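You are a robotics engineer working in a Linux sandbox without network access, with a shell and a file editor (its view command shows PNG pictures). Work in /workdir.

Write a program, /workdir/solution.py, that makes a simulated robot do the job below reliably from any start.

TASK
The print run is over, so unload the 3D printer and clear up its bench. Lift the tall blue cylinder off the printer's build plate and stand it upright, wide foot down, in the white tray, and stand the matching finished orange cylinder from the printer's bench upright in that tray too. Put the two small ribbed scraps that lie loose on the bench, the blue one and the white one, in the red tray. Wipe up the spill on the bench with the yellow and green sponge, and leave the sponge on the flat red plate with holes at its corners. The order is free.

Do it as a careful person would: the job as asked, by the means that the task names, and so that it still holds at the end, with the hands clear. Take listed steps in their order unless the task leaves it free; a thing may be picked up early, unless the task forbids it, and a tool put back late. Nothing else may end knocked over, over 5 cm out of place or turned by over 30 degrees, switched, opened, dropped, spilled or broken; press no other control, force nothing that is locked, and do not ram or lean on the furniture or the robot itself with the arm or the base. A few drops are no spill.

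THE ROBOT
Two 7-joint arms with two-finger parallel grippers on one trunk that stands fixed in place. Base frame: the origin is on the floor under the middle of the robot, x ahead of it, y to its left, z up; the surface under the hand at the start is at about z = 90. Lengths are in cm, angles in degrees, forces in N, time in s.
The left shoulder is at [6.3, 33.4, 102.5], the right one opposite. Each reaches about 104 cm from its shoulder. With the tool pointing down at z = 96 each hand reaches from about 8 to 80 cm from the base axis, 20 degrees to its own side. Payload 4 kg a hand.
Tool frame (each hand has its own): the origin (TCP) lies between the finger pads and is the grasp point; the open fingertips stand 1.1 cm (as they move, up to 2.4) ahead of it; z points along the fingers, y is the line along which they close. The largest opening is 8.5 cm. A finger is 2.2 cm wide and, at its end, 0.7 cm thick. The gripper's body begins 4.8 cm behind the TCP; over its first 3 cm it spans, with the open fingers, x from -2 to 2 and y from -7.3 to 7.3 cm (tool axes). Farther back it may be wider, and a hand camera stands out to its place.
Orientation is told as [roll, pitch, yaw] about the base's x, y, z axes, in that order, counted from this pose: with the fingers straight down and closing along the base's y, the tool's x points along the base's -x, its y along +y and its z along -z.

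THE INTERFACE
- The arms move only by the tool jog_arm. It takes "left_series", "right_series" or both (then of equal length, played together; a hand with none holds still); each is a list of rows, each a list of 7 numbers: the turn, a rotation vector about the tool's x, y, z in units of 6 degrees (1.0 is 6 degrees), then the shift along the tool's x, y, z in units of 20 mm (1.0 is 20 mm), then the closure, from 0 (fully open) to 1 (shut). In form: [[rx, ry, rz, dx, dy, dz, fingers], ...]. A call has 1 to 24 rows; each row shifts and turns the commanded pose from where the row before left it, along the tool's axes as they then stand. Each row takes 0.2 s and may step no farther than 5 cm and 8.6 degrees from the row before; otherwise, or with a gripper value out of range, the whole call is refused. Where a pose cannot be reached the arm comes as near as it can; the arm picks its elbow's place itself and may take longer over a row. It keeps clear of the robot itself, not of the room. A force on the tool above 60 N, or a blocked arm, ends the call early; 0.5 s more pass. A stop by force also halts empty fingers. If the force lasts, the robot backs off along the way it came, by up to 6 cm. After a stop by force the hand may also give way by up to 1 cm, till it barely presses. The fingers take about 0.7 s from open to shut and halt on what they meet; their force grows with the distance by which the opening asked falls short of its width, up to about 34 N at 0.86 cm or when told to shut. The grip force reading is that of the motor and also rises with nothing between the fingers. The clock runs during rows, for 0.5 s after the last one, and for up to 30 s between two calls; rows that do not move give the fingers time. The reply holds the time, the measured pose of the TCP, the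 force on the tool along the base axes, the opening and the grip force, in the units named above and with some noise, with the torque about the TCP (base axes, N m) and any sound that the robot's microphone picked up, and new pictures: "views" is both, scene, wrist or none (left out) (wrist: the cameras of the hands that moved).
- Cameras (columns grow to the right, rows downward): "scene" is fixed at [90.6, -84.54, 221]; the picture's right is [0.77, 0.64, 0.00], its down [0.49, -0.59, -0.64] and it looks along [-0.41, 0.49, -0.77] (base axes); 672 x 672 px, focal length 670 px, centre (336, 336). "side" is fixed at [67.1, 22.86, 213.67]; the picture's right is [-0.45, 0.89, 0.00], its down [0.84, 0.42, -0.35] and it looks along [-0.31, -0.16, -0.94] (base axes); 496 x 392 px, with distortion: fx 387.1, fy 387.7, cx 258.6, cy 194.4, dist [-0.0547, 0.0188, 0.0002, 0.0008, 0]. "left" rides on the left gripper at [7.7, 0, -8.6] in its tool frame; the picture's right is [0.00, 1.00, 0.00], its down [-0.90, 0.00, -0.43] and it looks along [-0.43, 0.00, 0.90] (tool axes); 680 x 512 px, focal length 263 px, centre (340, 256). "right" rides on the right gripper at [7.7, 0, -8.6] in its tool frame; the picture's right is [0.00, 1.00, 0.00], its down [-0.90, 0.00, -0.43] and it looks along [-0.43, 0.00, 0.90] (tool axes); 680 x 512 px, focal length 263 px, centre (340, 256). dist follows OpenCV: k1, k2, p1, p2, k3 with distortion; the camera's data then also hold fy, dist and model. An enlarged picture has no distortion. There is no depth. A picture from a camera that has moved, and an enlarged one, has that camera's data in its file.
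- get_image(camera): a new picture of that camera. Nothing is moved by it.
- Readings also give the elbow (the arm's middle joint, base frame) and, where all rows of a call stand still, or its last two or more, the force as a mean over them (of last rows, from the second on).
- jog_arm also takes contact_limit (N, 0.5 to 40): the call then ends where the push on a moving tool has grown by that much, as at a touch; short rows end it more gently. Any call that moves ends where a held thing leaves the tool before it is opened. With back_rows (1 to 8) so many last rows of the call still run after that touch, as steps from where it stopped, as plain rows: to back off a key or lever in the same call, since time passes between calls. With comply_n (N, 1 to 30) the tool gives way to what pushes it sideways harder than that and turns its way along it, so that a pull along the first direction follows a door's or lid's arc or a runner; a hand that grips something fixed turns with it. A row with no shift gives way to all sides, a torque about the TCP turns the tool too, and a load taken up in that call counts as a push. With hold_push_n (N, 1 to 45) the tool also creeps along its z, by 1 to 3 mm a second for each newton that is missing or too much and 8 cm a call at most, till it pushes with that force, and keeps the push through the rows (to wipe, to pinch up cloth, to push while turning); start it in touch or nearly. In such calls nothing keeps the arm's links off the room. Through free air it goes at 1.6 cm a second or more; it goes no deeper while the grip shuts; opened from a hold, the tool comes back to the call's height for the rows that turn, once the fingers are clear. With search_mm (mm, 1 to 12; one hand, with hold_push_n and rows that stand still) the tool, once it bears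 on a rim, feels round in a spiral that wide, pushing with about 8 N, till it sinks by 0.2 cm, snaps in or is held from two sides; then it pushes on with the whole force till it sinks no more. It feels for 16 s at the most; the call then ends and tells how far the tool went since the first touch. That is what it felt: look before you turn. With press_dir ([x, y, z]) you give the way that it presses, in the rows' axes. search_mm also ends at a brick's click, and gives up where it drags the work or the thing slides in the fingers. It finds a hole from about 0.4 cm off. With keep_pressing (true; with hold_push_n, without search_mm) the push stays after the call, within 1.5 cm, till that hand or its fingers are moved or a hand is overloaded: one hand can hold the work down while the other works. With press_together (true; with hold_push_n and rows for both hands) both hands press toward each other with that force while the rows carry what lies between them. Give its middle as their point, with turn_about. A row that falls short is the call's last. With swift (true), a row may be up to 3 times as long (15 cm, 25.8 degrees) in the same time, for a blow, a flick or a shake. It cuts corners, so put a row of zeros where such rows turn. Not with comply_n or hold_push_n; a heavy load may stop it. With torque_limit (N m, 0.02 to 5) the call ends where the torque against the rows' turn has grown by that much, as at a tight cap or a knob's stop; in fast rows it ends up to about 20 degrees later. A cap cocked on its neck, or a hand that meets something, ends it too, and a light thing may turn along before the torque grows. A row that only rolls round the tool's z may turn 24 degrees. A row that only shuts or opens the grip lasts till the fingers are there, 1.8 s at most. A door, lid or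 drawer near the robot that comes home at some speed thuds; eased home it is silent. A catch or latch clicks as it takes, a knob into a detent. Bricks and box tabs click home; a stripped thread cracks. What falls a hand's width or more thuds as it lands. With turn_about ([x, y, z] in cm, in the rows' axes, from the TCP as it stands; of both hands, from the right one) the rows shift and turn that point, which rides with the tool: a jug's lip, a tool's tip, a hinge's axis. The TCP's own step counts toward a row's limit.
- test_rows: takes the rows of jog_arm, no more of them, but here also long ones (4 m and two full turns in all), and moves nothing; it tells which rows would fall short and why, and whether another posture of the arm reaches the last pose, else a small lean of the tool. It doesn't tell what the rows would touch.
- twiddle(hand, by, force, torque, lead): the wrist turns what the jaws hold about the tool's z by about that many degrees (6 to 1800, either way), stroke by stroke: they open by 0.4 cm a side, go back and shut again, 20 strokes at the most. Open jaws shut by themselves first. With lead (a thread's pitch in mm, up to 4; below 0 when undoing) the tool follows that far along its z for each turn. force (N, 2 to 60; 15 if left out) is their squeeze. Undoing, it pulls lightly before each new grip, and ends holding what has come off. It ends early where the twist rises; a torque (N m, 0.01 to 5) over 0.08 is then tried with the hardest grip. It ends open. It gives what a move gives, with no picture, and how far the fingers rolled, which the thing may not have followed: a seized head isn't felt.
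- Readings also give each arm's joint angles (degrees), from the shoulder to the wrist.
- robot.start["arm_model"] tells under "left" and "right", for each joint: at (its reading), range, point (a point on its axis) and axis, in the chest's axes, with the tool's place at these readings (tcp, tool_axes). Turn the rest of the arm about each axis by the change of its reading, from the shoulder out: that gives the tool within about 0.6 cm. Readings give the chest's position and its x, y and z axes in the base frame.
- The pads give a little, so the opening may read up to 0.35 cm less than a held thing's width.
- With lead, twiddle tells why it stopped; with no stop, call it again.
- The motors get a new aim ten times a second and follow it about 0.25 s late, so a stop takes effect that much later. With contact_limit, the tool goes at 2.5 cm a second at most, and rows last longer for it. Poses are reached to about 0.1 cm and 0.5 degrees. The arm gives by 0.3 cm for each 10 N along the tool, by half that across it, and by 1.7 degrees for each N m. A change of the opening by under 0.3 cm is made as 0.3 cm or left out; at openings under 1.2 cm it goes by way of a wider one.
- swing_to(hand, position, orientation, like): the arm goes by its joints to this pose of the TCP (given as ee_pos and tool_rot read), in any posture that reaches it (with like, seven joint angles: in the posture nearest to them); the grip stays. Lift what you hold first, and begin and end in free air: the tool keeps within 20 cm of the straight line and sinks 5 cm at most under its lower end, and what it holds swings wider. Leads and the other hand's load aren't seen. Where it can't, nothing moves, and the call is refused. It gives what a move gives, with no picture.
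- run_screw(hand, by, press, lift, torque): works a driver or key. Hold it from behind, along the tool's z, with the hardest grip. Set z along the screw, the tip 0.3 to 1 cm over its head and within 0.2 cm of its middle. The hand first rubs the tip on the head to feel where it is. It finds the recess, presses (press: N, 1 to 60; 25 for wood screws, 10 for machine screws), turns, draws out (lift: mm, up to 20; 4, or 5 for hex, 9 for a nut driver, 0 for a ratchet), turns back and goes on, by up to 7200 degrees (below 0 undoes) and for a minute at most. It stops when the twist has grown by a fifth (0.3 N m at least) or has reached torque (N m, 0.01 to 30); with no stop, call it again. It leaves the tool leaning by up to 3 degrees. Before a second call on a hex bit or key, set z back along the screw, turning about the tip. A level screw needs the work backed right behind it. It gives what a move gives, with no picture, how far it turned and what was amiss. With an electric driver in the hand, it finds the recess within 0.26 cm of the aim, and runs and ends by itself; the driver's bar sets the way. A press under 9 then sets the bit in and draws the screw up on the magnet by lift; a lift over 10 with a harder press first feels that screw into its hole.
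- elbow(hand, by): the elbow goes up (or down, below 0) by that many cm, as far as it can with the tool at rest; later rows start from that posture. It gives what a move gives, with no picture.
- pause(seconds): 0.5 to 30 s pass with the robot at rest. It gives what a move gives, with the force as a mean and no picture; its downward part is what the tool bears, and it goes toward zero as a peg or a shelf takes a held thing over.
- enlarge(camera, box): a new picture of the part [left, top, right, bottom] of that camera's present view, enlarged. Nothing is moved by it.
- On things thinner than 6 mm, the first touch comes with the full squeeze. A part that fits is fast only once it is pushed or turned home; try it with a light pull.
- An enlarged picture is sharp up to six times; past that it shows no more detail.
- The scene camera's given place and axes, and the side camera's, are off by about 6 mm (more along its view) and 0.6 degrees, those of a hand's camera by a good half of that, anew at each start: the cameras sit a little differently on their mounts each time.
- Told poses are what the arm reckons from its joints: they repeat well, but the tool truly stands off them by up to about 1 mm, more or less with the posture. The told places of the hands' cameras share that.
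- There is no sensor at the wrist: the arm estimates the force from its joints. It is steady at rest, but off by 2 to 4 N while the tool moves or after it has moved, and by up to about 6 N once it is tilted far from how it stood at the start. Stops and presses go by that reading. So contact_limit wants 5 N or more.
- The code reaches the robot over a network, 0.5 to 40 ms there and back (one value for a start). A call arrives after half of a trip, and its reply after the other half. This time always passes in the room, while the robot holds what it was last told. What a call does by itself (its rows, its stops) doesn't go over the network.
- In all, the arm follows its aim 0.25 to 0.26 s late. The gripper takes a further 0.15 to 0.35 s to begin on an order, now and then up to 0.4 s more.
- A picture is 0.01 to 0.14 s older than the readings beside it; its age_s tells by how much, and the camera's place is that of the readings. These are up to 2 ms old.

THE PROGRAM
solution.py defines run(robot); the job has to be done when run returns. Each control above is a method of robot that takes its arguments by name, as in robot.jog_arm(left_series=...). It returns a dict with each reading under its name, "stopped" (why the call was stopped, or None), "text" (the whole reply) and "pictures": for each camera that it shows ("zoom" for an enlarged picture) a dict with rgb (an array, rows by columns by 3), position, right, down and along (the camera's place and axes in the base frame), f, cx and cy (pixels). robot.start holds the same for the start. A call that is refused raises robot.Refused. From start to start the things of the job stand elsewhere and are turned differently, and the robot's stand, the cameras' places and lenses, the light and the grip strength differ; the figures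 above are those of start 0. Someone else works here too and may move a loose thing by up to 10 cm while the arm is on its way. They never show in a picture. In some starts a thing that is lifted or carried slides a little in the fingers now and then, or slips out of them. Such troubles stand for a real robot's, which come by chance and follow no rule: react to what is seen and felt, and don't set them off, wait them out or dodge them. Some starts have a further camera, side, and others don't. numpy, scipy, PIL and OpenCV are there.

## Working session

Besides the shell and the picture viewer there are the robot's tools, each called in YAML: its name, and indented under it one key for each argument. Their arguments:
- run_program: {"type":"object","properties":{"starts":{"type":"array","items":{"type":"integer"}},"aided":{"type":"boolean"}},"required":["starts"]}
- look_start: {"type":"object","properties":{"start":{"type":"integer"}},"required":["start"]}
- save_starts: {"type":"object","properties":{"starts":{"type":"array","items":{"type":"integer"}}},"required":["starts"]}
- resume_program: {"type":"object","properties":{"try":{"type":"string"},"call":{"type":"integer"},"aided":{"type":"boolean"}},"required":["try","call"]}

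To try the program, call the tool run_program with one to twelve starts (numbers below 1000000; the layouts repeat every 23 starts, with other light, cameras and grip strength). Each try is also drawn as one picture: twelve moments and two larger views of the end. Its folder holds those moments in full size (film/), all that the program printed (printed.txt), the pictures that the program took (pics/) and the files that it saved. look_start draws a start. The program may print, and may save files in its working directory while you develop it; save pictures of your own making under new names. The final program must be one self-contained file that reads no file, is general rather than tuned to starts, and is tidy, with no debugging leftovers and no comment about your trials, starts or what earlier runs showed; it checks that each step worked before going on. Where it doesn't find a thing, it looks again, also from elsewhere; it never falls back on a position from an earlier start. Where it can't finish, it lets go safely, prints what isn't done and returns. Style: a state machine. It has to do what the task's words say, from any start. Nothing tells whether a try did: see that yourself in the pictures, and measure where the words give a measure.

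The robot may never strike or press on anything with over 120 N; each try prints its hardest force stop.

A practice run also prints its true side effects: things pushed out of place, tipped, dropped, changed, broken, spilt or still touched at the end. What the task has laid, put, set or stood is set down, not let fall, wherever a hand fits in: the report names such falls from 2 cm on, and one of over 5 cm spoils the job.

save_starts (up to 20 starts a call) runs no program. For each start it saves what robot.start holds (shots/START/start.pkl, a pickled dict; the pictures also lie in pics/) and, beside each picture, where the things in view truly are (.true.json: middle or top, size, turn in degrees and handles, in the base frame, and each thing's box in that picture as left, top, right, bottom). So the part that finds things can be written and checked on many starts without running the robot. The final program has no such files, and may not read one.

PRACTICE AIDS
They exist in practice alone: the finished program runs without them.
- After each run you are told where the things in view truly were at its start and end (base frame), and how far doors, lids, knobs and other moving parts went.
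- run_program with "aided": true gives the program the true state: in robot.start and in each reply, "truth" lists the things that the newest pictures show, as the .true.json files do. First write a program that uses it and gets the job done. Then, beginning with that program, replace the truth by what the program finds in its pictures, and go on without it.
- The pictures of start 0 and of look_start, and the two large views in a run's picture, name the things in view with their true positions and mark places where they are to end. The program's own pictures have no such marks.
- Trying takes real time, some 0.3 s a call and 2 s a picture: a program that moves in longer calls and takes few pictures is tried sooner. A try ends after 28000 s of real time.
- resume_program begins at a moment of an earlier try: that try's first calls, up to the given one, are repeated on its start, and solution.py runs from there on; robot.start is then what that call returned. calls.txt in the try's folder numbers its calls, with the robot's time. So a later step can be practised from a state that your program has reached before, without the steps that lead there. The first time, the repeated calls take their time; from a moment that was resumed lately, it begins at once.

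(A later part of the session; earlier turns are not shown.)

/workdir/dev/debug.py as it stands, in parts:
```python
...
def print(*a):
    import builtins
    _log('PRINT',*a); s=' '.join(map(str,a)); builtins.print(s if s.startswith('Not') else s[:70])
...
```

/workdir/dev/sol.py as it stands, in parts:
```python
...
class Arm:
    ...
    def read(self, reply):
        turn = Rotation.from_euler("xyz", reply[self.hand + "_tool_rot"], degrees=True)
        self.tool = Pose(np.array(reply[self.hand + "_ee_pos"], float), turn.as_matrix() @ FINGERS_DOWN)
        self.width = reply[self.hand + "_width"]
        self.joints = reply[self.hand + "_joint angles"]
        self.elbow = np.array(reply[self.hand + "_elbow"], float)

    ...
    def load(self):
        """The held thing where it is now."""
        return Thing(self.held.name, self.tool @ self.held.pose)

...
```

run_program:
  starts: [18,20,21,22,24,25,27,28,30,33,40]

```text
start 18: the program ran to its end; ended at 430 s after 299 calls; force stops 0; side effects: sponge was laid on the spill, not wiped over it; picture: runs/021_start18/film.png
truly, at the start (base frame, cm): blue cylinder middle [78.3, 7.7, 106.1], turned -92.0 degrees; finished parts tray top [23.2, -10.9, 90.3], turned -72.0 degrees; printed cylinder middle [31.6, -48.3, 96.8], turned 66.0 degrees; support scrap middle [48.0, -8.1, 90.5], turned -151.0 degrees; scrap tray middle [40.8, 16.1, 91.7], turned 170.0 degrees; support scrap middle [19.0, -52.0, 90.5], turned -117.0 degrees; sponge middle [19.0, 36.9, 91.6]; printed base plate middle [34.8, 52.8, 90.9], turned 79.0 degrees; cable chain middle [60.5, 13.7, 122.9], slid to 0.0 (shut 0.0, open 5.2); printer print button middle [56.9, -17.1, 105.2], slid to -0.0 (shut 0.0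, open 0.2); support scrap middle [37.3, 20.1, 90.9], turned -80.0 degrees; printer heat button middle [56.9, -20.3, 105.2], slid to -0.0 (shut 0.0, open 0.2); support scrap middle [40.7, 12.2, 90.9], turned -126.0 degrees; printer home button middle [56.9, -17.1, 102.4], slid to -0.0 (shut 0.0, open 0.2); printer purge button middle [56.9, -23.5, 105.2], slid to -0.0 (shut 0.0, open 0.2); printer bed out button middle [56.9, -20.3, 102.4], slid to -0.0 (shut 0.0, open 0.2)
truly, at the end (base frame, cm): blue cylinder middle [25.9, -15.2, 97.2], turned -152.0 degrees; finished parts tray top [23.2, -10.9, 90.3], turned -72.0 degrees; printed cylinder middle [21.6, -5.6, 97.2], turned 156.0 degrees; support scrap middle [43.2, 16.7, 90.9], turned -90.0 degrees; scrap tray middle [40.8, 16.1, 91.7], turned 170.0 degrees; support scrap middle [39.2, 16.1, 90.9], turned -144.0 degrees; sponge middle [19.0, 36.9, 91.6]; printed base plate middle [34.8, 52.8, 90.9], turned 79.0 degrees; sanding block middle [50.5, 64.0, 91.5], turned -32.0 degrees
truly, parts that move: cable chain slides from 0 (shut) to 52 (open) mm: 0 at the start, 0 to 0 on the way, 0 at the end; printer print button slides from 0 (shut) to 2 (open) mm: -0 at the start, -0 to -0 on the way, -0 at the end; printer heat button slides from 0 (shut) to 2 (open) mm: -0 at the start, -0 to -0 on the way, -0 at the end; printer home button slides from 0 (shut) to 2 (open) mm: -0 at the start, -0 to -0 on the way, -0 at the end; printer purge button slides from 0 (shut) to 2 (open) mm: -0 at the start, -0 to -0 on the way, -0 at the end; printer bed out button slides from 0 (shut) to 2 (open) mm: -0 at the start, -0 to -0 on the way, -0 at the end; printer gantry slides from 0 (shut) to 162 (open) mm: 0 at the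 start, 0 to 0 on the way, 0 at the end; print head slides from 0 (shut) to 100 (open) mm: 0 at the start, 0 to 0 on the way, 0 at the end
grip (white scrap): it is no longer there
carry (white scrap): stopped in row 19 (right hand): the held thing le
reach (sponge): there is no clear way to grasp it
reach (sponge): there is no clear way to grasp it
reach (sponge): there is no clear way to grasp it
reach (sponge): there is no clear way to grasp it
reach (sponge): there is no clear way to grasp it
reach (sponge): there is no clear way to grasp it
reach (sponge): there is no clear way to grasp it
reach (sponge): there is no clear way to grasp it
reach (sponge): there is no clear way to grasp it
Not done: the sponge is not on the red plate; the spill is not wiped up.

start 20: the program ran to its end; ended at 339 s after 236 calls; force stops 0; side effects: none; picture: runs/021_start20/film.png
truly, at the start (base frame, cm): blue cylinder middle [78.3, 12.7, 106.1], turned -92.0 degrees; finished parts tray top [34.7, -9.3, 90.3], turned -177.0 degrees; printed cylinder middle [36.7, -31.2, 96.8], turned 60.0 degrees; support scrap middle [53.5, -0.4, 90.5], turned 167.0 degrees; scrap tray middle [40.7, 13.9, 91.7], turned -167.0 degrees; support scrap middle [30.8, -43.6, 90.5], turned 135.0 degrees; sponge middle [21.8, 40.0, 91.6]; printed base plate middle [36.2, 38.4, 90.9], turned -80.0 degrees; cable chain middle [60.5, 18.7, 122.9], slid to 0.0 (shut 0.0, open 5.2); printer print button middle [56.9, -12.1, 105.2], slid to -0.0 (shut 0.0, open 0.2); printer heat button middle [56.9, -15.3, 105.2], slid to -0.0 (shut 0.0, open 0.2); printer home button middle [56.9, -12.1, 102.4], slid to -0.0 (shut 0.0, open 0.2); printer purge button middle [56.9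, -18.5, 105.2], slid to -0.0 (shut 0.0, open 0.2); printer bed out button middle [56.9, -15.3, 102.4], slid to -0.0 (shut 0.0, open 0.2); printer stop button middle [56.9, -18.5, 102.4], slid to -0.0 (shut 0.0, open 0.2); printer unload button middle [56.9, -12.1, 99.7], slid to -0.0 (shut 0.0, open 0.2)
truly, at the end (base frame, cm): blue cylinder middle [40.0, -10.5, 97.2], turned -122.0 degrees; finished parts tray top [34.7, -9.3, 90.3], turned -177.0 degrees; printed cylinder middle [29.2, -9.5, 97.2], turned 100.0 degrees; support scrap middle [44.1, 15.8, 90.9], turned -160.0 degrees; scrap tray middle [40.7, 13.9, 91.7], turned -167.0 degrees; support scrap middle [40.6, 13.4, 90.9], turned -150.0 degrees; sponge middle [36.1, 38.4, 93.4]; printed base plate middle [36.2, 38.4, 90.9], turned -80.0 degrees; open glue pot middle [47.0, 43.5, 90.9], turned -90.0 degrees; sanding block middle [50.5, 69.0, 91.5], turned -32.0 degrees
truly, parts that move: cable chain slides from 0 (shut) to 52 (open) mm: 0 at the start, 0 to 0 on the way, 0 at the end; printer print button slides from 0 (shut) to 2 (open) mm: -0 at the start, -0 to -0 on the way, -0 at the end; printer heat button slides from 0 (shut) to 2 (open) mm: -0 at the start, -0 to -0 on the way, -0 at the end; printer home button slides from 0 (shut) to 2 (open) mm: -0 at the start, -0 to -0 on the way, -0 at the end; printer purge button slides from 0 (shut) to 2 (open) mm: -0 at the start, -0 to -0 on the way, -0 at the end; printer bed out button slides from 0 (shut) to 2 (open) mm: -0 at the start, -0 to -0 on the way, -0 at the end; printer stop button slides from 0 (shut) to 2 (open) mm: -0 at the start, -0 to -0 on the way, -0 at the end; printer unload button slides from 0 (shut) to 2 (open) mm: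 -0 at the start, -0 to -0 on the way, -0 at the end
grip (blue scrap): the fingers closed to 0.0 cm
The job is done.

start 21: the program ran to its end; ended at 338 s after 220 calls; force stops 0; side effects: none; picture: runs/021_start21/film.png
truly, at the start (base frame, cm): blue cylinder middle [88.3, 7.7, 106.1], turned -92.0 degrees; finished parts tray top [38.4, -15.1, 90.3], turned -172.0 degrees; printed cylinder middle [49.7, -42.3, 96.8], turned -145.0 degrees; support scrap middle [60.7, -13.9, 90.5], turned 30.0 degrees; scrap tray middle [51.9, 8.9, 91.7], turned 1.0 degrees; support scrap middle [50.7, -27.9, 90.5], turned 154.0 degrees; sponge middle [29.3, 28.8, 91.6]; printed base plate middle [44.6, 28.3, 90.9], turned -81.0 degrees; finished parts tray middle [38.4, -15.1, 91.5], turned -172.0 degrees; support scrap middle [51.3, 12.7, 90.9], turned 65.0 degrees; printer print button middle [66.9, -17.1, 105.2], slid to -0.0 (shut 0.0, open 0.2); printer heat button middle [66.9, -20.3, 105.2], slid to -0.0 (shut 0.0, open 0.2); cable chain middle [70.5, 13.7, 122.9], slid to 0.0 (shut 0.0, open 5.2); printer purge button middle [66.9, -23.5, 105.2], slid to -0.0 (shut 0.0, open 0.2); printer home button middle [66.9, -17.1, 102.4], slid to -0.0 (shut 0.0, open 0.2); printer bed out button middle [66.9, -20.3, 102.4], slid to -0.0 (shut 0.0, open 0.2)
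truly, at the end (base frame, cm): blue cylinder middle [43.9, -14.3, 97.2], turned -102.0 degrees; finished parts tray top [38.4, -15.1, 90.3], turned -172.0 degrees; printed cylinder middle [32.7, -15.9, 97.2], turned -94.0 degrees; support scrap middle [55.7, 10.5, 90.9], turned 0.0 degrees; scrap tray middle [51.9, 8.9, 91.7], turned 1.0 degrees; support scrap middle [51.8, 7.3, 90.9], turned 145.0 degrees; sponge middle [44.5, 27.9, 93.4]; printed base plate middle [44.6, 28.3, 90.9], turned -81.0 degrees
truly, parts that move: printer print button slides from 0 (shut) to 2 (open) mm: -0 at the start, -0 to -0 on the way, -0 at the end; printer heat button slides from 0 (shut) to 2 (open) mm: -0 at the start, -0 to -0 on the way, -0 at the end; cable chain slides from 0 (shut) to 52 (open) mm: 0 at the start, 0 to 0 on the way, 0 at the end; printer purge button slides from 0 (shut) to 2 (open) mm: -0 at the start, -0 to -0 on the way, -0 at the end; printer home button slides from 0 (shut) to 2 (open) mm: -0 at the start, -0 to -0 on the way, -0 at the end; printer bed out button slides from 0 (shut) to 2 (open) mm: -0 at the start, -0 to -0 on the way, -0 at the end; printer gantry slides from 0 (shut) to 162 (open) mm: 0 at the start, 0 to 0 on the way, 0 at the end; print head slides from 0 (shut) to 100 (open) mm: 0 at the start, 0 to 0 on the way, 0 at the end
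The job is done.

start 22: the program ran to its end; ended at 367 s after 229 calls; force stops 0; side effects: none; picture: runs/021_start22/film.png
truly, at the start (base frame, cm): blue cylinder middle [78.3, 7.7, 106.1], turned -92.0 degrees; finished parts tray top [34.8, -13.7, 90.3], turned 0.0 degrees; printed cylinder middle [32.0, -50.1, 96.8], turned 97.0 degrees; support scrap middle [50.7, -21.0, 90.5], turned -136.0 degrees; scrap tray middle [40.0, 12.0, 91.7], turned -90.0 degrees; support scrap middle [23.8, -59.5, 90.5], turned -127.0 degrees; sponge middle [23.5, 33.2, 91.6]; printed base plate middle [30.7, 51.2, 90.9], turned -125.0 degrees; cable chain middle [60.5, 13.7, 122.9], slid to 0.0 (shut 0.0, open 5.2); printer print button middle [56.9, -17.1, 105.2], slid to -0.0 (shut 0.0, open 0.2); printer heat button middle [56.9, -20.3, 105.2], slid to -0.0 (shut 0.0, open 0.2); printer purge button middle [56.9, -23.5, 105.2], slid to -0.0 (shut 0.0, open 0.2); printer home button middle [56.9, -17.1, 102.4], slid to -0.0 (shut 0.0, open 0.2); support scrap middle [36.6, 7.9, 90.9], turned 20.0 degrees; printer bed out button middle [56.9, -20.3, 102.4], slid to -0.0 (shut 0.0, open 0.2); finished parts tray middle [34.8, -13.7, 91.5], turned 0.0 degrees
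truly, at the end (base frame, cm): blue cylinder middle [40.2, -13.4, 97.2], turned -112.0 degrees; finished parts tray top [34.8, -13.7, 90.3], turned 0.0 degrees; printed cylinder middle [29.1, -13.7, 97.2], turned 167.0 degrees; support scrap middle [41.2, 9.8, 90.9], turned 170.0 degrees; scrap tray middle [40.0, 12.0, 91.7], turned -90.0 degrees; support scrap middle [38.7, 13.2, 90.9], turned 0.0 degrees; sponge middle [30.5, 51.2, 93.4]; printed base plate middle [30.7, 51.2, 90.9], turned -125.0 degrees; sanding block middle [50.5, 64.0, 91.5], turned -32.0 degrees
truly, parts that move: cable chain slides from 0 (shut) to 52 (open) mm: 0 at the start, 0 to 0 on the way, 0 at the end; printer print button slides from 0 (shut) to 2 (open) mm: -0 at the start, -0 to -0 on the way, -0 at the end; printer heat button slides from 0 (shut) to 2 (open) mm: -0 at the start, -0 to -0 on the way, -0 at the end; printer purge button slides from 0 (shut) to 2 (open) mm: -0 at the start, -0 to -0 on the way, -0 at the end; printer home button slides from 0 (shut) to 2 (open) mm: -0 at the start, -0 to -0 on the way, -0 at the end; printer bed out button slides from 0 (shut) to 2 (open) mm: -0 at the start, -0 to -0 on the way, -0 at the end; printer gantry slides from 0 (shut) to 162 (open) mm: 0 at the start, 0 to 0 on the way, 0 at the end; print head slides from 0 (shut) to 100 (open) mm: 0 at the start, 0 to 0 on the way, 0 at the end
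The job is done.

start 24: the program ran to its end; ended at 290 s after 202 calls; force stops 0; side effects: none; picture: runs/021_start24/film.png
truly, at the start (base frame, cm): blue cylinder middle [83.3, 2.7, 106.1], turned -92.0 degrees; finished parts tray top [32.5, -16.3, 90.3], turned 131.0 degrees; printed cylinder middle [35.2, -48.6, 96.8], turned -73.0 degrees; support scrap middle [56.0, -11.7, 90.5], turned 65.0 degrees; scrap tray middle [45.0, 7.0, 91.7], turned -90.0 degrees; support scrap middle [26.5, -35.9, 90.5], turned -110.0 degrees; sponge middle [27.1, 20.7, 91.6]; printed base plate middle [46.7, 24.5, 90.9], turned -177.0 degrees; cable chain middle [65.5, 8.7, 122.9], slid to 0.0 (shut 0.0, open 5.2); finished parts tray middle [32.5, -16.3, 91.5], turned 131.0 degrees; support scrap middle [41.6, 2.9, 90.9], turned 20.0 degrees; printer print button middle [61.9, -22.1, 105.2], slid to -0.0 (shut 0.0, open 0.2); support scrap middle [48.9, 7.5, 90.9], turned -26.0 degrees; printer heat button middle [61.9, -25.3, 105.2], slid to -0.0 (shut 0.0, open 0.2); printer home button middle [61.9, -22.1, 102.4], slid to -0.0 (shut 0.0, open 0.2); printer purge button middle [61.9, -28.5, 105.2], slid to -0.0 (shut 0.0, open 0.2)
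truly, at the end (base frame, cm): blue cylinder middle [28.4, -11.6, 97.2], turned -142.0 degrees; finished parts tray top [32.5, -16.3, 90.3], turned 131.0 degrees; printed cylinder middle [35.9, -20.4, 97.2], turned -23.0 degrees; support scrap middle [46.3, 3.2, 90.9], turned 58.0 degrees; scrap tray middle [45.0, 7.0, 91.7], turned -90.0 degrees; support scrap middle [43.7, 8.3, 90.9], turned -60.0 degrees; sponge middle [46.5, 24.5, 93.4]; printed base plate middle [46.7, 24.5, 90.9], turned -177.0 degrees
truly, parts that move: cable chain slides from 0 (shut) to 52 (open) mm: 0 at the start, 0 to 0 on the way, 0 at the end; printer print button slides from 0 (shut) to 2 (open) mm: -0 at the start, -0 to -0 on the way, -0 at the end; printer heat button slides from 0 (shut) to 2 (open) mm: -0 at the start, -0 to -0 on the way, -0 at the end; printer home button slides from 0 (shut) to 2 (open) mm: -0 at the start, -0 to -0 on the way, -0 at the end; printer purge button slides from 0 (shut) to 2 (open) mm: -0 at the start, -0 to -0 on the way, -0 at the end; printer gantry slides from 0 (shut) to 162 (open) mm: 0 at the start, 0 to 0 on the way, 0 at the end; print head slides from 0 (shut) to 100 (open) mm: 0 at the start, 0 to 0 on the way, 0 at the end; printer bed out button slides from 0 (shut) to 2 (open) mm: -0 at the start, -0 to -0 on the way, -0 at the end
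The job is done.

start 25: the program ran to its end; ended at 389 s after 519 calls; force stops 0; side effects: none; picture: runs/021_start25/film.png
truly, at the start (base frame, cm): blue cylinder middle [83.3, 7.7, 106.1], turned -92.0 degrees; finished parts tray top [31.8, -21.3, 90.3], turned 178.0 degrees; printed cylinder middle [32.2, -51.9, 96.8], turned -179.0 degrees; support scrap middle [59.5, -4.0, 90.5], turned -30.0 degrees; scrap tray middle [42.7, 9.4, 91.7], turned -1.0 degrees; support scrap middle [24.4, -40.3, 90.5], turned 162.0 degrees; sponge middle [28.3, 39.2, 91.6]; printed base plate middle [42.2, 40.8, 90.9], turned 2.0 degrees; finished parts tray middle [31.8, -21.3, 91.5], turned 178.0 degrees; cable chain middle [65.5, 13.7, 122.9], slid to 0.0 (shut 0.0, open 5.2); printer print button middle [61.9, -17.1, 105.2], slid to -0.0 (shut 0.0, open 0.2); printer heat button middle [61.9, -20.3, 105.2], slid to -0.0 (shut 0.0, open 0.2); printer purge button middle [61.9, -23.5, 105.2], slid to -0.0 (shut 0.0, open 0.2); support scrap middle [42.2, 13.3, 90.9], turned 63.0 degrees; printer home button middle [61.9, -17.1, 102.4], slid to -0.0 (shut 0.0, open 0.2); printer bed out button middle [61.9, -20.3, 102.4], slid to -0.0 (shut 0.0, open 0.2)
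truly, at the end (base frame, cm): blue cylinder middle [38.1, -51.0, 96.8], turned -138.0 degrees; finished parts tray top [32.5, -21.3, 90.3], turned 177.0 degrees; printed cylinder middle [30.3, -54.4, 96.8], turned -167.0 degrees; support scrap middle [39.0, 9.3, 90.9], turned -119.0 degrees; scrap tray middle [42.7, 9.4, 91.7], turned -1.0 degrees; support scrap middle [44.0, 9.0, 90.9], turned -150.0 degrees; sponge middle [42.1, 40.7, 93.4]; printed base plate middle [42.2, 40.8, 90.9], turned 2.0 degrees; memory stick middle [55.0, -34.2, 93.0], turned -90.0 degrees; stick rack middle [55.0, -32.5, 90.7], turned -90.0 degrees; memory stick middle [55.0, -30.8, 93.0], turned -90.0 degrees; finished parts tray middle [32.5, -21.3, 91.5], turned 177.0 degrees; support scrap middle [67.4, -64.9, 90.5], turned -70.0 degrees; filament spool middle [78.5, -41.5, 95.3], turned -70.0 degrees; spool turntable middle [78.5, -41.5, 92.2], turned to 0.0 degrees (shut 0.0, open 360.0)
truly, parts that move: cable chain slides from 0 (shut) to 52 (open) mm: 0 at the start, 0 to 0 on the way, 0 at the end; printer print button slides from 0 (shut) to 2 (open) mm: -0 at the start, -0 to -0 on the way, -0 at the end; printer heat button slides from 0 (shut) to 2 (open) mm: -0 at the start, -0 to -0 on the way, -0 at the end; printer purge button slides from 0 (shut) to 2 (open) mm: -0 at the start, -0 to -0 on the way, -0 at the end; printer home button slides from 0 (shut) to 2 (open) mm: -0 at the start, -0 to -0 on the way, -0 at the end; printer bed out button slides from 0 (shut) to 2 (open) mm: -0 at the start, -0 to -0 on the way, -0 at the end; printer gantry slides from 0 (shut) to 162 (open) mm: 0 at the start, 0 to 0 on the way, 0 at the end; print head slides from 0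 (shut) to 100 (open) mm: 0 at the start, 0 to 0 on the way, 0 at the end
carry (blue scrap): stopped in row 9 (left hand): the held thing left 
carry (blue cylinder): the arm fell short
carry (blue cylinder): there is no clear place to set it down
carry (blue cylinder): there is no clear place to set it down
carry (blue cylinder): stopped in row 2 (left hand): the arm was block
carry (blue cylinder): stopped in row 2 (left hand): the arm was block
set_down (blue cylinder): the arm fell short
recover (blue cylinder): stopped in row 3 (left hand): the arm was blo
carry (blue cylinder): the move was refused: row 1 steps farther than 
carry (blue cylinder): stopped in row 3 (left hand): the arm was block
carry (blue cylinder): stopped in row 3 (left hand): the arm was block
carry (blue cylinder): stopped in row 1 (left hand): the arm was block
carry (blue cylinder): stopped in row 1 (left hand): the arm was block
carry (blue cylinder): stopped in row 3 (left hand): the arm was block
carry (blue cylinder): there is no clear place to set it down
finish (blue cylinder): stopped in row 2 (left hand): the arm was bloc
Not done: the blue cylinder is not in the white tray; the orange cylinder is not in the white tray.

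start 27: the program ran to its end; ended at 300 s after 214 calls; force stops 0; side effects: none; picture: runs/021_start27/film.png
truly, at the start (base frame, cm): blue cylinder middle [88.3, 12.7, 106.1], turned -92.0 degrees; finished parts tray top [46.8, -11.3, 90.3], turned 176.0 degrees; printed cylinder middle [43.4, -27.4, 96.8], turned 173.0 degrees; support scrap middle [63.6, 24.1, 90.5], turned 57.0 degrees; scrap tray middle [53.0, 15.0, 91.7], turned 94.0 degrees; support scrap middle [29.7, -17.5, 90.5], turned -50.0 degrees; sponge middle [31.5, 33.1, 91.6]; printed base plate middle [39.7, 51.8, 90.9], turned 74.0 degrees; printer print button middle [66.9, -12.1, 105.2], slid to -0.0 (shut 0.0, open 0.2); printer heat button middle [66.9, -15.3, 105.2], slid to -0.0 (shut 0.0, open 0.2); printer home button middle [66.9, -12.1, 102.4], slid to -0.0 (shut 0.0, open 0.2); printer purge button middle [66.9, -18.5, 105.2], slid to -0.0 (shut 0.0, open 0.2); printer bed out button middle [66.9, -15.3, 102.4], slid to -0.0 (shut 0.0, open 0.2); finished parts tray middle [46.8, -11.3, 91.5], turned 176.0 degrees; printer unload button middle [66.9, -12.1, 99.7], slid to -0.0 (shut 0.0, open 0.2); printer stop button middle [66.9, -18.5, 102.4], slid to -0.0 (shut 0.0, open 0.2)
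truly, at the end (base frame, cm): blue cylinder middle [41.5, -11.3, 97.2], turned -92.0 degrees; finished parts tray top [46.8, -11.3, 90.3], turned 176.0 degrees; printed cylinder middle [52.4, -11.6, 97.2], turned -167.0 degrees; support scrap middle [51.6, 18.6, 90.9], turned 8.0 degrees; scrap tray middle [53.0, 15.0, 91.7], turned 94.0 degrees; support scrap middle [54.6, 13.8, 90.9], turned 1.0 degrees; sponge middle [39.8, 51.7, 93.4]; printed base plate middle [39.7, 51.8, 90.9], turned 74.0 degrees
truly, parts that move: printer print button slides from 0 (shut) to 2 (open) mm: -0 at the start, -0 to -0 on the way, -0 at the end; printer heat button slides from 0 (shut) to 2 (open) mm: -0 at the start, -0 to -0 on the way, -0 at the end; printer home button slides from 0 (shut) to 2 (open) mm: -0 at the start, -0 to -0 on the way, -0 at the end; printer purge button slides from 0 (shut) to 2 (open) mm: -0 at the start, -0 to -0 on the way, -0 at the end; printer bed out button slides from 0 (shut) to 2 (open) mm: -0 at the start, -0 to -0 on the way, -0 at the end; printer unload button slides from 0 (shut) to 2 (open) mm: -0 at the start, -0 to -0 on the way, -0 at the end; printer stop button slides from 0 (shut) to 2 (open) mm: -0 at the start, -0 to -0 on the way, -0 at the end; printer load button slides from 0 (shut) to 2 (open) mm: -0 at the start, -0 to -0 on the way, -0 at the end
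The job is done.

start 28: the program ran to its end; ended at 275 s after 202 calls; force stops 0; side effects: none; picture: runs/021_start28/film.png
truly, at the start (base frame, cm): blue cylinder middle [83.3, 7.7, 106.1], turned -92.0 degrees; finished parts tray top [35.8, -13.4, 90.3], turned -161.0 degrees; printed cylinder middle [44.3, -48.0, 96.8], turned -13.0 degrees; support scrap middle [33.4, 1.0, 90.5], turned 159.0 degrees; scrap tray middle [45.3, 9.8, 91.7], turned 76.0 degrees; support scrap middle [34.6, -28.5, 90.5], turned 101.0 degrees; sponge middle [30.2, 43.1, 91.6]; printed base plate middle [37.7, 26.7, 90.9], turned 77.0 degrees; finished parts tray middle [35.8, -13.4, 91.5], turned -161.0 degrees; printer print button middle [61.9, -17.1, 105.2], slid to -0.0 (shut 0.0, open 0.2); support scrap middle [41.4, 10.2, 90.9], turned 140.0 degrees; printer heat button middle [61.9, -20.3, 105.2], slid to -0.0 (shut 0.0, open 0.2); printer home button middle [61.9, -17.1, 102.4], slid to -0.0 (shut 0.0, open 0.2); printer purge button middle [61.9, -23.5, 105.2], slid to -0.0 (shut 0.0, open 0.2); printer bed out button middle [61.9, -20.3, 102.4], slid to -0.0 (shut 0.0, open 0.2); cable chain middle [65.5, 13.7, 122.9], slid to 0.0 (shut 0.0, open 5.2)
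truly, at the end (base frame, cm): blue cylinder middle [30.2, -13.4, 97.2], turned -152.0 degrees; finished parts tray top [35.8, -13.4, 90.3], turned -161.0 degrees; printed cylinder middle [41.1, -11.6, 97.2], turned 37.0 degrees; support scrap middle [45.3, 13.8, 90.9], turned -118.0 degrees; scrap tray middle [45.3, 9.8, 91.7], turned 76.0 degrees; support scrap middle [46.3, 8.2, 90.9], turned 140.0 degrees; sponge middle [37.8, 26.7, 93.4]; printed base plate middle [37.7, 26.7, 90.9], turned 77.0 degrees
truly, parts that move: printer print button slides from 0 (shut) to 2 (open) mm: -0 at the start, -0 to -0 on the way, -0 at the end; printer heat button slides from 0 (shut) to 2 (open) mm: -0 at the start, -0 to -0 on the way, -0 at the end; printer home button slides from 0 (shut) to 2 (open) mm: -0 at the start, -0 to -0 on the way, -0 at the end; printer purge button slides from 0 (shut) to 2 (open) mm: -0 at the start, -0 to -0 on the way, -0 at the end; printer bed out button slides from 0 (shut) to 2 (open) mm: -0 at the start, -0 to -0 on the way, -0 at the end; cable chain slides from 0 (shut) to 52 (open) mm: 0 at the start, 0 to 0 on the way, 0 at the end; printer gantry slides from 0 (shut) to 162 (open) mm: 0 at the start, 0 to 0 on the way, 0 at the end; print head slides from 0 (shut) to 100 (open) mm: 0 at the start, 0 to 0 on the way, 0 at the end
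The job is done.

start 30: the program ran to its end; ended at 297 s after 211 calls; force stops 0; side effects: none; picture: runs/021_start30/film.png
truly, at the start (base frame, cm): blue cylinder middle [83.3, 7.7, 106.1], turned -92.0 degrees; finished parts tray top [34.6, -17.2, 90.3], turned -157.0 degrees; printed cylinder middle [26.0, -41.5, 96.8], turned -30.0 degrees; support scrap middle [42.2, 1.2, 90.5], turned -144.0 degrees; scrap tray middle [45.6, 14.8, 91.7], turned -12.0 degrees; support scrap middle [48.3, -37.2, 90.5], turned -35.0 degrees; sponge middle [23.5, 42.3, 91.6]; printed base plate middle [36.4, 39.0, 90.9], turned -24.0 degrees; finished parts tray middle [34.6, -17.2, 91.5], turned -157.0 degrees; printer print button middle [61.9, -17.1, 105.2], slid to -0.0 (shut 0.0, open 0.2); printer heat button middle [61.9, -20.3, 105.2], slid to -0.0 (shut 0.0, open 0.2); printer home button middle [61.9, -17.1, 102.4], slid to -0.0 (shut 0.0, open 0.2); printer purge button middle [61.9, -23.5, 105.2], slid to -0.0 (shut 0.0, open 0.2); printer bed out button middle [61.9, -20.3, 102.4], slid to -0.0 (shut 0.0, open 0.2); printer stop button middle [61.9, -23.5, 102.4], slid to -0.0 (shut 0.0, open 0.2); printer unload button middle [61.9, -17.1, 99.7], slid to -0.0 (shut 0.0, open 0.2)
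truly, at the end (base frame, cm): blue cylinder middle [38.7, -13.1, 97.2], turned -155.0 degrees; finished parts tray top [34.6, -17.2, 90.3], turned -157.0 degrees; printed cylinder middle [29.5, -19.3, 97.2], turned 20.0 degrees; support scrap middle [41.8, 14.2, 90.9], turned -91.0 degrees; scrap tray middle [45.6, 14.8, 91.7], turned -12.0 degrees; support scrap middle [45.9, 14.4, 90.9], turned 30.0 degrees; sponge middle [36.1, 39.0, 93.4]; printed base plate middle [36.4, 39.0, 90.9], turned -24.0 degrees
truly, parts that move: printer print button slides from 0 (shut) to 2 (open) mm: -0 at the start, -0 to -0 on the way, -0 at the end; printer heat button slides from 0 (shut) to 2 (open) mm: -0 at the start, -0 to -0 on the way, -0 at the end; printer home button slides from 0 (shut) to 2 (open) mm: -0 at the start, -0 to -0 on the way, -0 at the end; printer purge button slides from 0 (shut) to 2 (open) mm: -0 at the start, -0 to -0 on the way, -0 at the end; printer bed out button slides from 0 (shut) to 2 (open) mm: -0 at the start, -0 to -0 on the way, -0 at the end; printer stop button slides from 0 (shut) to 2 (open) mm: -0 at the start, -0 to -0 on the way, -0 at the end; printer unload button slides from 0 (shut) to 2 (open) mm: -0 at the start, -0 to -0 on the way, -0 at the end; cable chain slides from 0 (shut) to 52 (open) mm: 0 at the start, 0 to 0 on the way, 0 at the end
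The job is done.

start 33: the program ran to its end; ended at 329 s after 224 calls; force stops 0; side effects: none; picture: runs/021_start33/film.png
truly, at the start (base frame, cm): blue cylinder middle [78.3, 2.7, 106.1], turned -92.0 degrees; finished parts tray top [36.9, -21.3, 90.3], turned 1.0 degrees; printed cylinder middle [20.0, -48.1, 96.8], turned -173.0 degrees; support scrap middle [29.4, -8.1, 90.5], turned -106.0 degrees; scrap tray middle [39.9, 9.9, 91.7], turned -12.0 degrees; support scrap middle [25.2, -62.0, 90.5], turned 167.0 degrees; sponge middle [22.8, 36.6, 91.6]; printed base plate middle [37.5, 24.0, 90.9], turned -6.0 degrees; cable chain middle [60.5, 8.7, 122.9], slid to 0.0 (shut 0.0, open 5.2); printer gantry middle [67.3, 1.4, 121.9], slid to 0.0 (shut 0.0, open 16.2); support scrap middle [40.2, 13.8, 90.9], turned 52.0 degrees; support scrap middle [43.2, 5.8, 90.9], turned 98.0 degrees; printer print button middle [56.9, -22.1, 105.2], slid to -0.0 (shut 0.0, open 0.2); printer heat button middle [56.9, -25.3, 105.2], slid to -0.0 (shut 0.0, open 0.2); printer purge button middle [56.9, -28.5, 105.2], slid to -0.0 (shut 0.0, open 0.2); printer home button middle [56.9, -22.1, 102.4], slid to -0.0 (shut 0.0, open 0.2)
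truly, at the end (base frame, cm): blue cylinder middle [41.7, -21.2, 97.2], turned -92.0 degrees; finished parts tray top [36.9, -21.3, 90.3], turned 1.0 degrees; printed cylinder middle [31.2, -21.4, 97.2], turned -103.0 degrees; support scrap middle [37.0, 11.9, 90.9], turned -20.0 degrees; scrap tray middle [39.9, 9.9, 91.7], turned -12.0 degrees; support scrap middle [39.6, 8.7, 90.9], turned -80.0 degrees; sponge middle [37.4, 24.0, 93.4]; printed base plate middle [37.5, 24.0, 90.9], turned -6.0 degrees; sanding block middle [50.5, 59.0, 91.5], turned -32.0 degrees; memory stick middle [50.0, -39.2, 93.0], turned -90.0 degrees
truly, parts that move: cable chain slides from 0 (shut) to 52 (open) mm: 0 at the start, 0 to 0 on the way, 0 at the end; printer gantry slides from 0 (shut) to 162 (open) mm: 0 at the start, 0 to 0 on the way, 0 at the end; printer print button slides from 0 (shut) to 2 (open) mm: -0 at the start, -0 to -0 on the way, -0 at the end; printer heat button slides from 0 (shut) to 2 (open) mm: -0 at the start, -0 to -0 on the way, -0 at the end; printer purge button slides from 0 (shut) to 2 (open) mm: -0 at the start, -0 to -0 on the way, -0 at the end; printer home button slides from 0 (shut) to 2 (open) mm: -0 at the start, -0 to -0 on the way, -0 at the end; printer bed out button slides from 0 (shut) to 2 (open) mm: -0 at the start, -0 to -0 on the way, -0 at the end; print head slides from 0 (shut) to 100 (open) mm: 0 at the start, 0 to 0 on the way, 0 at the end
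The job is done.

start 40: the program ran to its end; ended at 353 s after 230 calls; force stops 0; side effects: none; picture: runs/021_start40/film.png
truly, at the start (base frame, cm): blue cylinder middle [83.3, 17.7, 106.1], turned -92.0 degrees; finished parts tray top [30.3, -4.7, 90.3], turned 138.0 degrees; printed cylinder middle [22.6, -38.6, 96.8], turned -96.0 degrees; support scrap middle [61.3, 7.1, 90.5], turned 140.0 degrees; scrap tray middle [43.7, 22.8, 91.7], turned 7.0 degrees; support scrap middle [29.0, -21.8, 90.5], turned 34.0 degrees; sponge middle [26.4, 45.9, 91.6]; printed base plate middle [42.7, 37.9, 90.9], turned 26.0 degrees; printer print button middle [61.9, -7.1, 105.2], slid to -0.0 (shut 0.0, open 0.2); printer heat button middle [61.9, -10.3, 105.2], slid to -0.0 (shut 0.0, open 0.2); printer purge button middle [61.9, -13.5, 105.2], slid to -0.0 (shut 0.0, open 0.2); finished parts tray middle [30.3, -4.7, 91.5], turned 138.0 degrees; printer home button middle [61.9, -7.1, 102.4], slid to -0.0 (shut 0.0, open 0.2); printer bed out button middle [61.9, -10.3, 102.4], slid to -0.0 (shut 0.0, open 0.2); printer stop button middle [61.9, -13.5, 102.4], slid to -0.0 (shut 0.0, open 0.2); support scrap middle [42.7, 26.6, 90.9], turned 71.0 degrees
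truly, at the end (base frame, cm): blue cylinder middle [34.3, -8.4, 97.2], turned -132.0 degrees; finished parts tray top [30.3, -4.7, 90.3], turned 138.0 degrees; printed cylinder middle [26.3, -0.9, 97.2], turned -16.0 degrees; support scrap middle [47.2, 24.1, 90.9], turned 179.0 degrees; scrap tray middle [43.7, 22.8, 91.7], turned 7.0 degrees; support scrap middle [42.6, 22.8, 90.9], turned 60.0 degrees; sponge middle [42.5, 37.5, 93.4]; printed base plate middle [42.7, 37.9, 90.9], turned 26.0 degrees
truly, parts that move: printer print button slides from 0 (shut) to 2 (open) mm: -0 at the start, -0 to -0 on the way, -0 at the end; printer heat button slides from 0 (shut) to 2 (open) mm: -0 at the start, -0 to -0 on the way, -0 at the end; printer purge button slides from 0 (shut) to 2 (open) mm: -0 at the start, -0 to -0 on the way, -0 at the end; printer home button slides from 0 (shut) to 2 (open) mm: -0 at the start, -0 to -0 on the way, -0 at the end; printer bed out button slides from 0 (shut) to 2 (open) mm: -0 at the start, -0 to -0 on the way, -0 at the end; printer stop button slides from 0 (shut) to 2 (open) mm: -0 at the start, -0 to -0 on the way, -0 at the end; cable chain slides from 0 (shut) to 52 (open) mm: 0 at the start, 0 to 0 on the way, 0 at the end; printer gantry slides from 0 (shut) to 162 (open) mm: 0 at the start, 0 to 0 on the way, 0 at the end
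The job is done.
```

```bash
cd /workdir; grep -n "== REACH blue cyl" runs/021_start25/log.txt | head -1; awk '/== REACH blue cyl/{f=1} f' runs/021_start25/log.txt | grep -v "litter\|clutter" | cut -c1-330 | awk '!s[substr($0,1,60)]++' | head -70
```

```text
152:== REACH blue cylinder call 160 cpu 20
== REACH blue cylinder call 160 cpu 20
  fingers 7.0 7.08
  ELBOW left [ -7.4   14.72 137.99] [-56, -32, -65, 132, 52, -8, 68] -> [ -6.11  20.42 140.8 ] [-49, -24, -67, 132, -45, -8, 166]
  ELBOW left [  0.5    8.21 136.1 ] [-81, -36, -106, 130, -35, -32, 162] -> [  3.2  12.2 139. ] [-86, -29, -117, 131, -44, -39, 175]
  ELBOW left [  3.27   4.92 133.7 ] [-88, -41, -116, 127, -42, -40, 171] -> [  4.41   6.19 135.  ] [-90, -39, -120, 127, -44, -42, 175]
  grasp left [ 83.07   7.84 109.8   29.14  86.     0.  ] open 7.0 room 1.38 1.6s
== GRIP blue cylinder call 175 cpu 22
 look 176_left [57, 8, 110, 53, 86, 0] w 7.08 j [-90, -39, -120, 127, -44, -42, 175]
  find blue cylinder [84.69  7.8  99.3 ] yaw 0 | [(0.94)]
 look 178_left [77, 8, 110, 33, 86, 0] w 7.08 j [-114, -55, -116, 98, -18, -26, 147]
  find blue cylinder [83.71  7.81 99.3 ] yaw 0 | [(0.9)]
  feel left 0.01 [ 83.41   7.81 109.79]
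  fingers 0 3.05
== CARRY blue cylinder call 184 cpu 22
  test: left hand would fall short: row 14, 15 (row 14: the arm would meet the robot's body; short by 3.0 cm and 3.0 degrees; another posture of the arm reaches the last pose)
  test: left hand would fall short: row 14 (row 14: the arm would meet the robot's body; short by 1.1 cm and 2.0 degrees; another posture of the arm reaches the last pose)
  test: left hand would fall short: row 13 (row 13: the arm would meet the robot's body; short by 2.1 cm and 2.0 degrees; another posture of the arm reaches the last pose)
  ELBOW left [  0.6  -8.7 104.5] [-84, -86, -67, 126, 46, -38, 57] -> [  0.6  -8.7 104.5] [-84, -86, -67, 126, 46, -38, 57]
  ELBOW left [ 2.59 -5.71 86.32] [-86, -112, -41, 127, 40, -68, 24] -> [ 2.59 -5.71 86.32] [-86, -112, -41, 127, 40, -68, 24]
  jog: ["left hand out of reach, approached as far as the arm can: row 6 (row 6: the arm would meet the robot's body; short by 1.9 cm and 6.0 degrees)"]
!! SETBACK the arm fell short
PRINT carry (blue cylinder): the arm fell short
== RECOVER blue cylinder call 192 cpu 23
== CARRY blue cylinder call 193 cpu 23
  test: left hand would fall short: row 12, 13, 14 (row 12: the arm would meet the other arm; short by 3.0 cm and 7.0 degrees; no clear posture reaches the last pose from here; it does with the tool turned by
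  test: left hand would fall short: row 1, 2, 3, 4, 5, 6, 7, 8, 9, 10, 11, 12, 13, 14, 15, 16, 17, 18 (row 1: the arm would meet the robot's body; short by 0.5 cm and 3.0 degrees; no clear posture reaches the
  test: left hand would fall short: row 10, 11, 12, 13, 14, 15, 16, 17 (row 10: the arm would meet the robot's body; short by 1.2 cm and 2.0 degrees; no clear posture reaches the last pose from here; it does 
  route left [ 37. -21. 106. 109.  81.  29.] None 1.7s
  test: left hand would fall short: row 1, 2, 3, 4, 5, 6 (row 1: the arm would meet the robot's body; short by 1.6 cm and 7.0 degrees; no clear posture reaches the last pose from here; it does with the tool t
  test: left hand would fall short: row 11, 12, 13, 14 (row 11: the arm would meet the other arm; short by 0.7 cm and 2.0 degrees; no clear posture reaches the last pose from here; it does with the tool turne
  route left [ 38. -21. 106. 108.  81.  29.] None 0.7s
  route left [ 37. -20. 106. 109.  81.  29.] None 0.4s
  test: left hand would fall short: row 11, 12 (row 11: the arm would meet the other arm; short by 0.5 cm and 5.0 degrees; no clear posture reaches the last pose from here; it does with the tool turned by [-1
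  route left [ 38. -21. 106.  99.  85.  15.] None 0.2s
  route left [ 38. -20. 106.  99.  85.  15.] None 0.2s
  place False 3.5s
  test: left hand would fall short: row 1, 2, 3, 4, 5, 6, 7 (row 1: the arm would meet the robot's body; short by 1.4 cm and 3.0 degrees; another posture of the arm reaches the last pose)
  test: left hand would fall short: row 8, 9 (row 8: the arm would meet the robot's body; short by 1.8 cm and 0.0 degrees; another posture of the arm reaches the last pose)
  route left [ 47.  -8. 106.  61.  84. -18.] None 0.0s
  test: left hand would fall short: row 6 (row 6: the arm would meet the robot's body; short by 3.3 cm and 0.0 degrees; another posture of the arm reaches the last pose)
  test: left hand would fall short: row 7, 8 (row 7: the arm would meet the robot's body; short by 1.4 cm and 0.0 degrees; another posture of the arm reaches the last pose)
  route left [ 50. -11. 106.  40.  79. -35.] None 0.0s
  test: left hand would fall short: row 6, 7 (row 6: the arm would meet the robot's body; short by 0.3 cm and 1.0 degrees; another posture of the arm reaches the last pose)
  route left [ 50.  -8. 106.  57.  84. -18.] None 0.0s
  test: left hand would fall short: row 2, 7, 8, 9 (row 2: the arm would meet the robot's body; short by 2.2 cm and 4.0 degrees; another posture of the arm reaches the last pose)
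  route left [ 44.  -5. 106.  65.  84. -18.] None 0.0s
  test: left hand would fall short: row 7 (row 7: the arm would meet the robot's body; short by 3.8 cm and 0.0 degrees; another posture of the arm reaches the last pose)
  route left [ 53.  -8. 106.  53.  84. -18.] None 0.1s
  place False 0.5s
!! SETBACK there is no clear place to set it down
PRINT carry (blue cylinder): there is no clear place to set it down
== RECOVER blue cylinder call 233 cpu 27
== CARRY blue cylinder call 234 cpu 27
  route left [ 37. -20. 106. 109.  81.  29.] None 0.3s
  test: left hand would fall short: row 6, 7, 8, 9 (row 6: the arm would meet the robot's body; short by 1.9 cm and 5.0 degrees; another posture of the arm reaches the last pose)
  test: left hand would fall short: row 10, 11 (row 10: the arm would meet the robot's body; short by 2.9 cm and 0.0 degrees; another posture of the arm reaches the last pose)
  route left [ 44.  -5. 106.  80.  86.  -0.] None 0.1s
  test: left hand would fall short: row 7, 8, 9 (row 7: the arm would meet the robot's body; short by 1.9 cm and 4.0 degrees; another posture of the arm reaches the last pose)
  route left [ 47.  -5. 106.  76.  86.  -0.] None 0.1s
  place False 0.6s
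== RECOVER blue cylinder call 274 cpu 31
== CARRY blue cylinder call 275 cpu 31
  place False 3.4s
  test: left hand would fall short: row 1, 2, 3, 4, 5, 8 (row 1: the arm would meet the robot's body; short by 2.9 cm and 4.0 degrees; no clear posture reaches the last pose from here; it does with the tool t
  test: left hand would fall short: row 2, 3, 10 (row 2: the arm would meet the robot's body; short by 2.9 cm and 4.0 degrees; no clear posture reaches the last pose from here; it does with the tool turned by
  route left [ 41. -44. 106.  60.  79. -35.] None 0.1s
  test: left hand would fall short: row 2, 10 (row 2: the arm would meet the robot's body; short by 2.7 cm and 3.0 degrees; another posture of the arm reaches the last pose)
  route left [ 44. -44. 106.  58.  79. -35.] None 0.1s
  test: left hand would fall short: row 1, 2, 3 (row 1: the arm would meet the robot's body; short by 2.3 cm and 3.0 degrees; another posture of the arm reaches the last pose)
  ELBOW left [ 2.8  -3.01 80.91] [-86, -120, -32, 119, 36, -70, 1] -> [ 2.8  -3.01 80.91] [-86, -120, -32, 119, 36, -70, 1]
```

View /workdir/runs/021_start25/film.png

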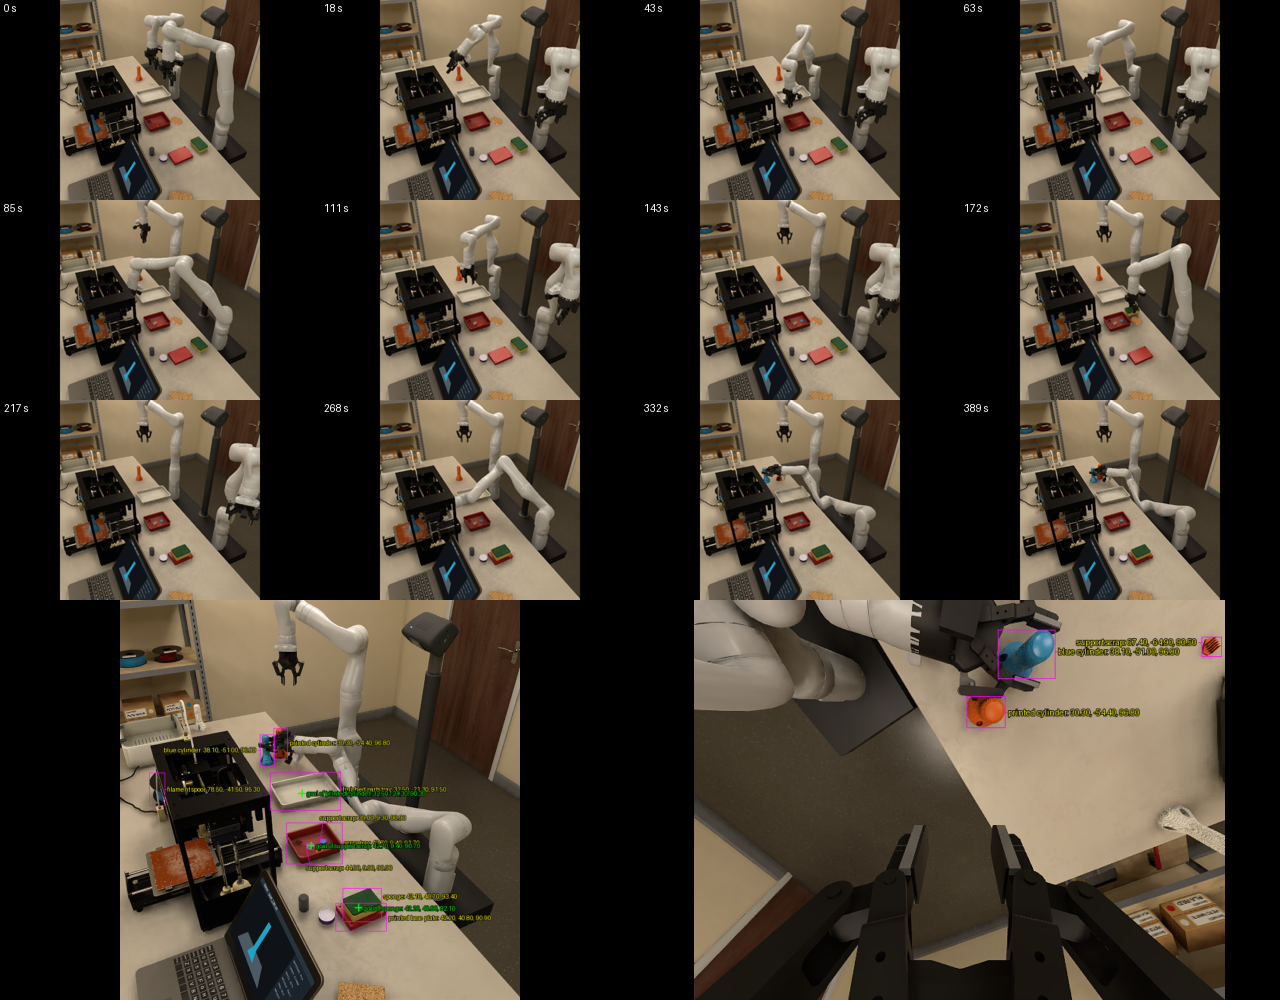

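```bash
cd /workdir && python3 - <<'E'
import glob,re,pickle
import numpy as np
S=pickle.load(open('shots/0/start.pkl','rb'))
for h in ('left','right'):
    m=S['arm_model'][h]
    print(h,{k:(np.round(v,2).tolist()) for k,v in m.items()})
for d in sorted(glob.glob('runs/01[24]_*')+glob.glob('runs/02*')):
    L=open(d+'/log.txt').read().split('\n'); st=''; out=[]
    for l in L:
        if l.startswith('=='): st=l
        m=re.match(r' look \d+_(\w+) (\[.*?\]) w [\d.]+ j (\[.*\])',l)
        if m and 'blue cyl' in st and ('GRIP' in st or 'CARRY' in st or 'FIND' in st):
            s=eval(m[2])
            if np.hypot(s[4],s[5])>40: out.append(f"{m[1][0]}{st[3]} {s[0]},{s[1]},t{s[3]} {m[3].replace(' ','')}")
    print(d[5:],' | '.join(out[:2]+out[3:4]))
E
```

```text
Traceback (most recent call last):
  File "<stdin>", line 6, in <module>
numpy._core._exceptions._UFuncOutputCastingError: Cannot cast ufunc 'multiply' output from dtype('float64') to dtype('bool') with casting rule 'same_kind'
```

```bash
cd /workdir && cat dev/fk.py
```

```text
import pickle,re,sys,glob,numpy as np
from scipy.spatial.transform import Rotation as Rot
def model(start):
    try: return pickle.load(open(f'/workdir/shots/{start}/start.pkl','rb'))
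    except FileNotFoundError: return pickle.load(open(f'/workdir/shots/{start%23}/start.pkl','rb'))
def fk(S,hand,q):
    m=S['arm_model'][hand]; R=np.eye(3); t=np.zeros(3); pts=[]
    for a,p,d in zip(m['axis'],m['point'],np.array(q)-m['at']):
        p=np.array(p); pts.append(R@p+t)
        r=Rot.from_rotvec(np.radians(d)*np.array(a)/np.linalg.norm(a)).as_matrix()
        t=t+R@(p-r@p); R=R@r
    c=np.array(S['chest position'])
    return np.array(pts)+c,R@np.array(m['tcp'])+t+c,R@np.array(m['tool_axes']).T
def swivel(pts):
    s,e,w=pts[1],pts[3],pts[5]; u=(w-s)/np.linalg.norm(w-s)
    v=(e-s)-((e-s)@u)*u; up=np.array([0,0,1.])-u[2]*u; up/=np.linalg.norm(up)
    return np.degrees(np.arctan2(np.cross(up,v)@u,up@v)), e[2], s[2]+(e-s)@u*u[2]+np.linalg.norm(v)*up[2]
if __name__=='__main__':
  for run in sorted(glob.glob(f'/workdir/runs/{sys.argv[1]}*')):
    st=int(run.split('start')[1]); S=model(st); out={'left':[],'right':[]}
    for l in open(run+'/log.txt'):
        m=re.match(r' look (\d+)_(\w+) .* j (\[.*\])',l)
        if m:
            pts,_,_=fk(S,m[2],eval(m[3])); a,z,top=swivel(pts); out[m[2]].append(f'{int(m[1])}:{a:.0f}/{z:.0f}')
    print(run.split('/')[-1],S['left_joint angles'],S['right_joint angles'])
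    for h in out: print('  ',h,' '.join(out[h][:34]))
```

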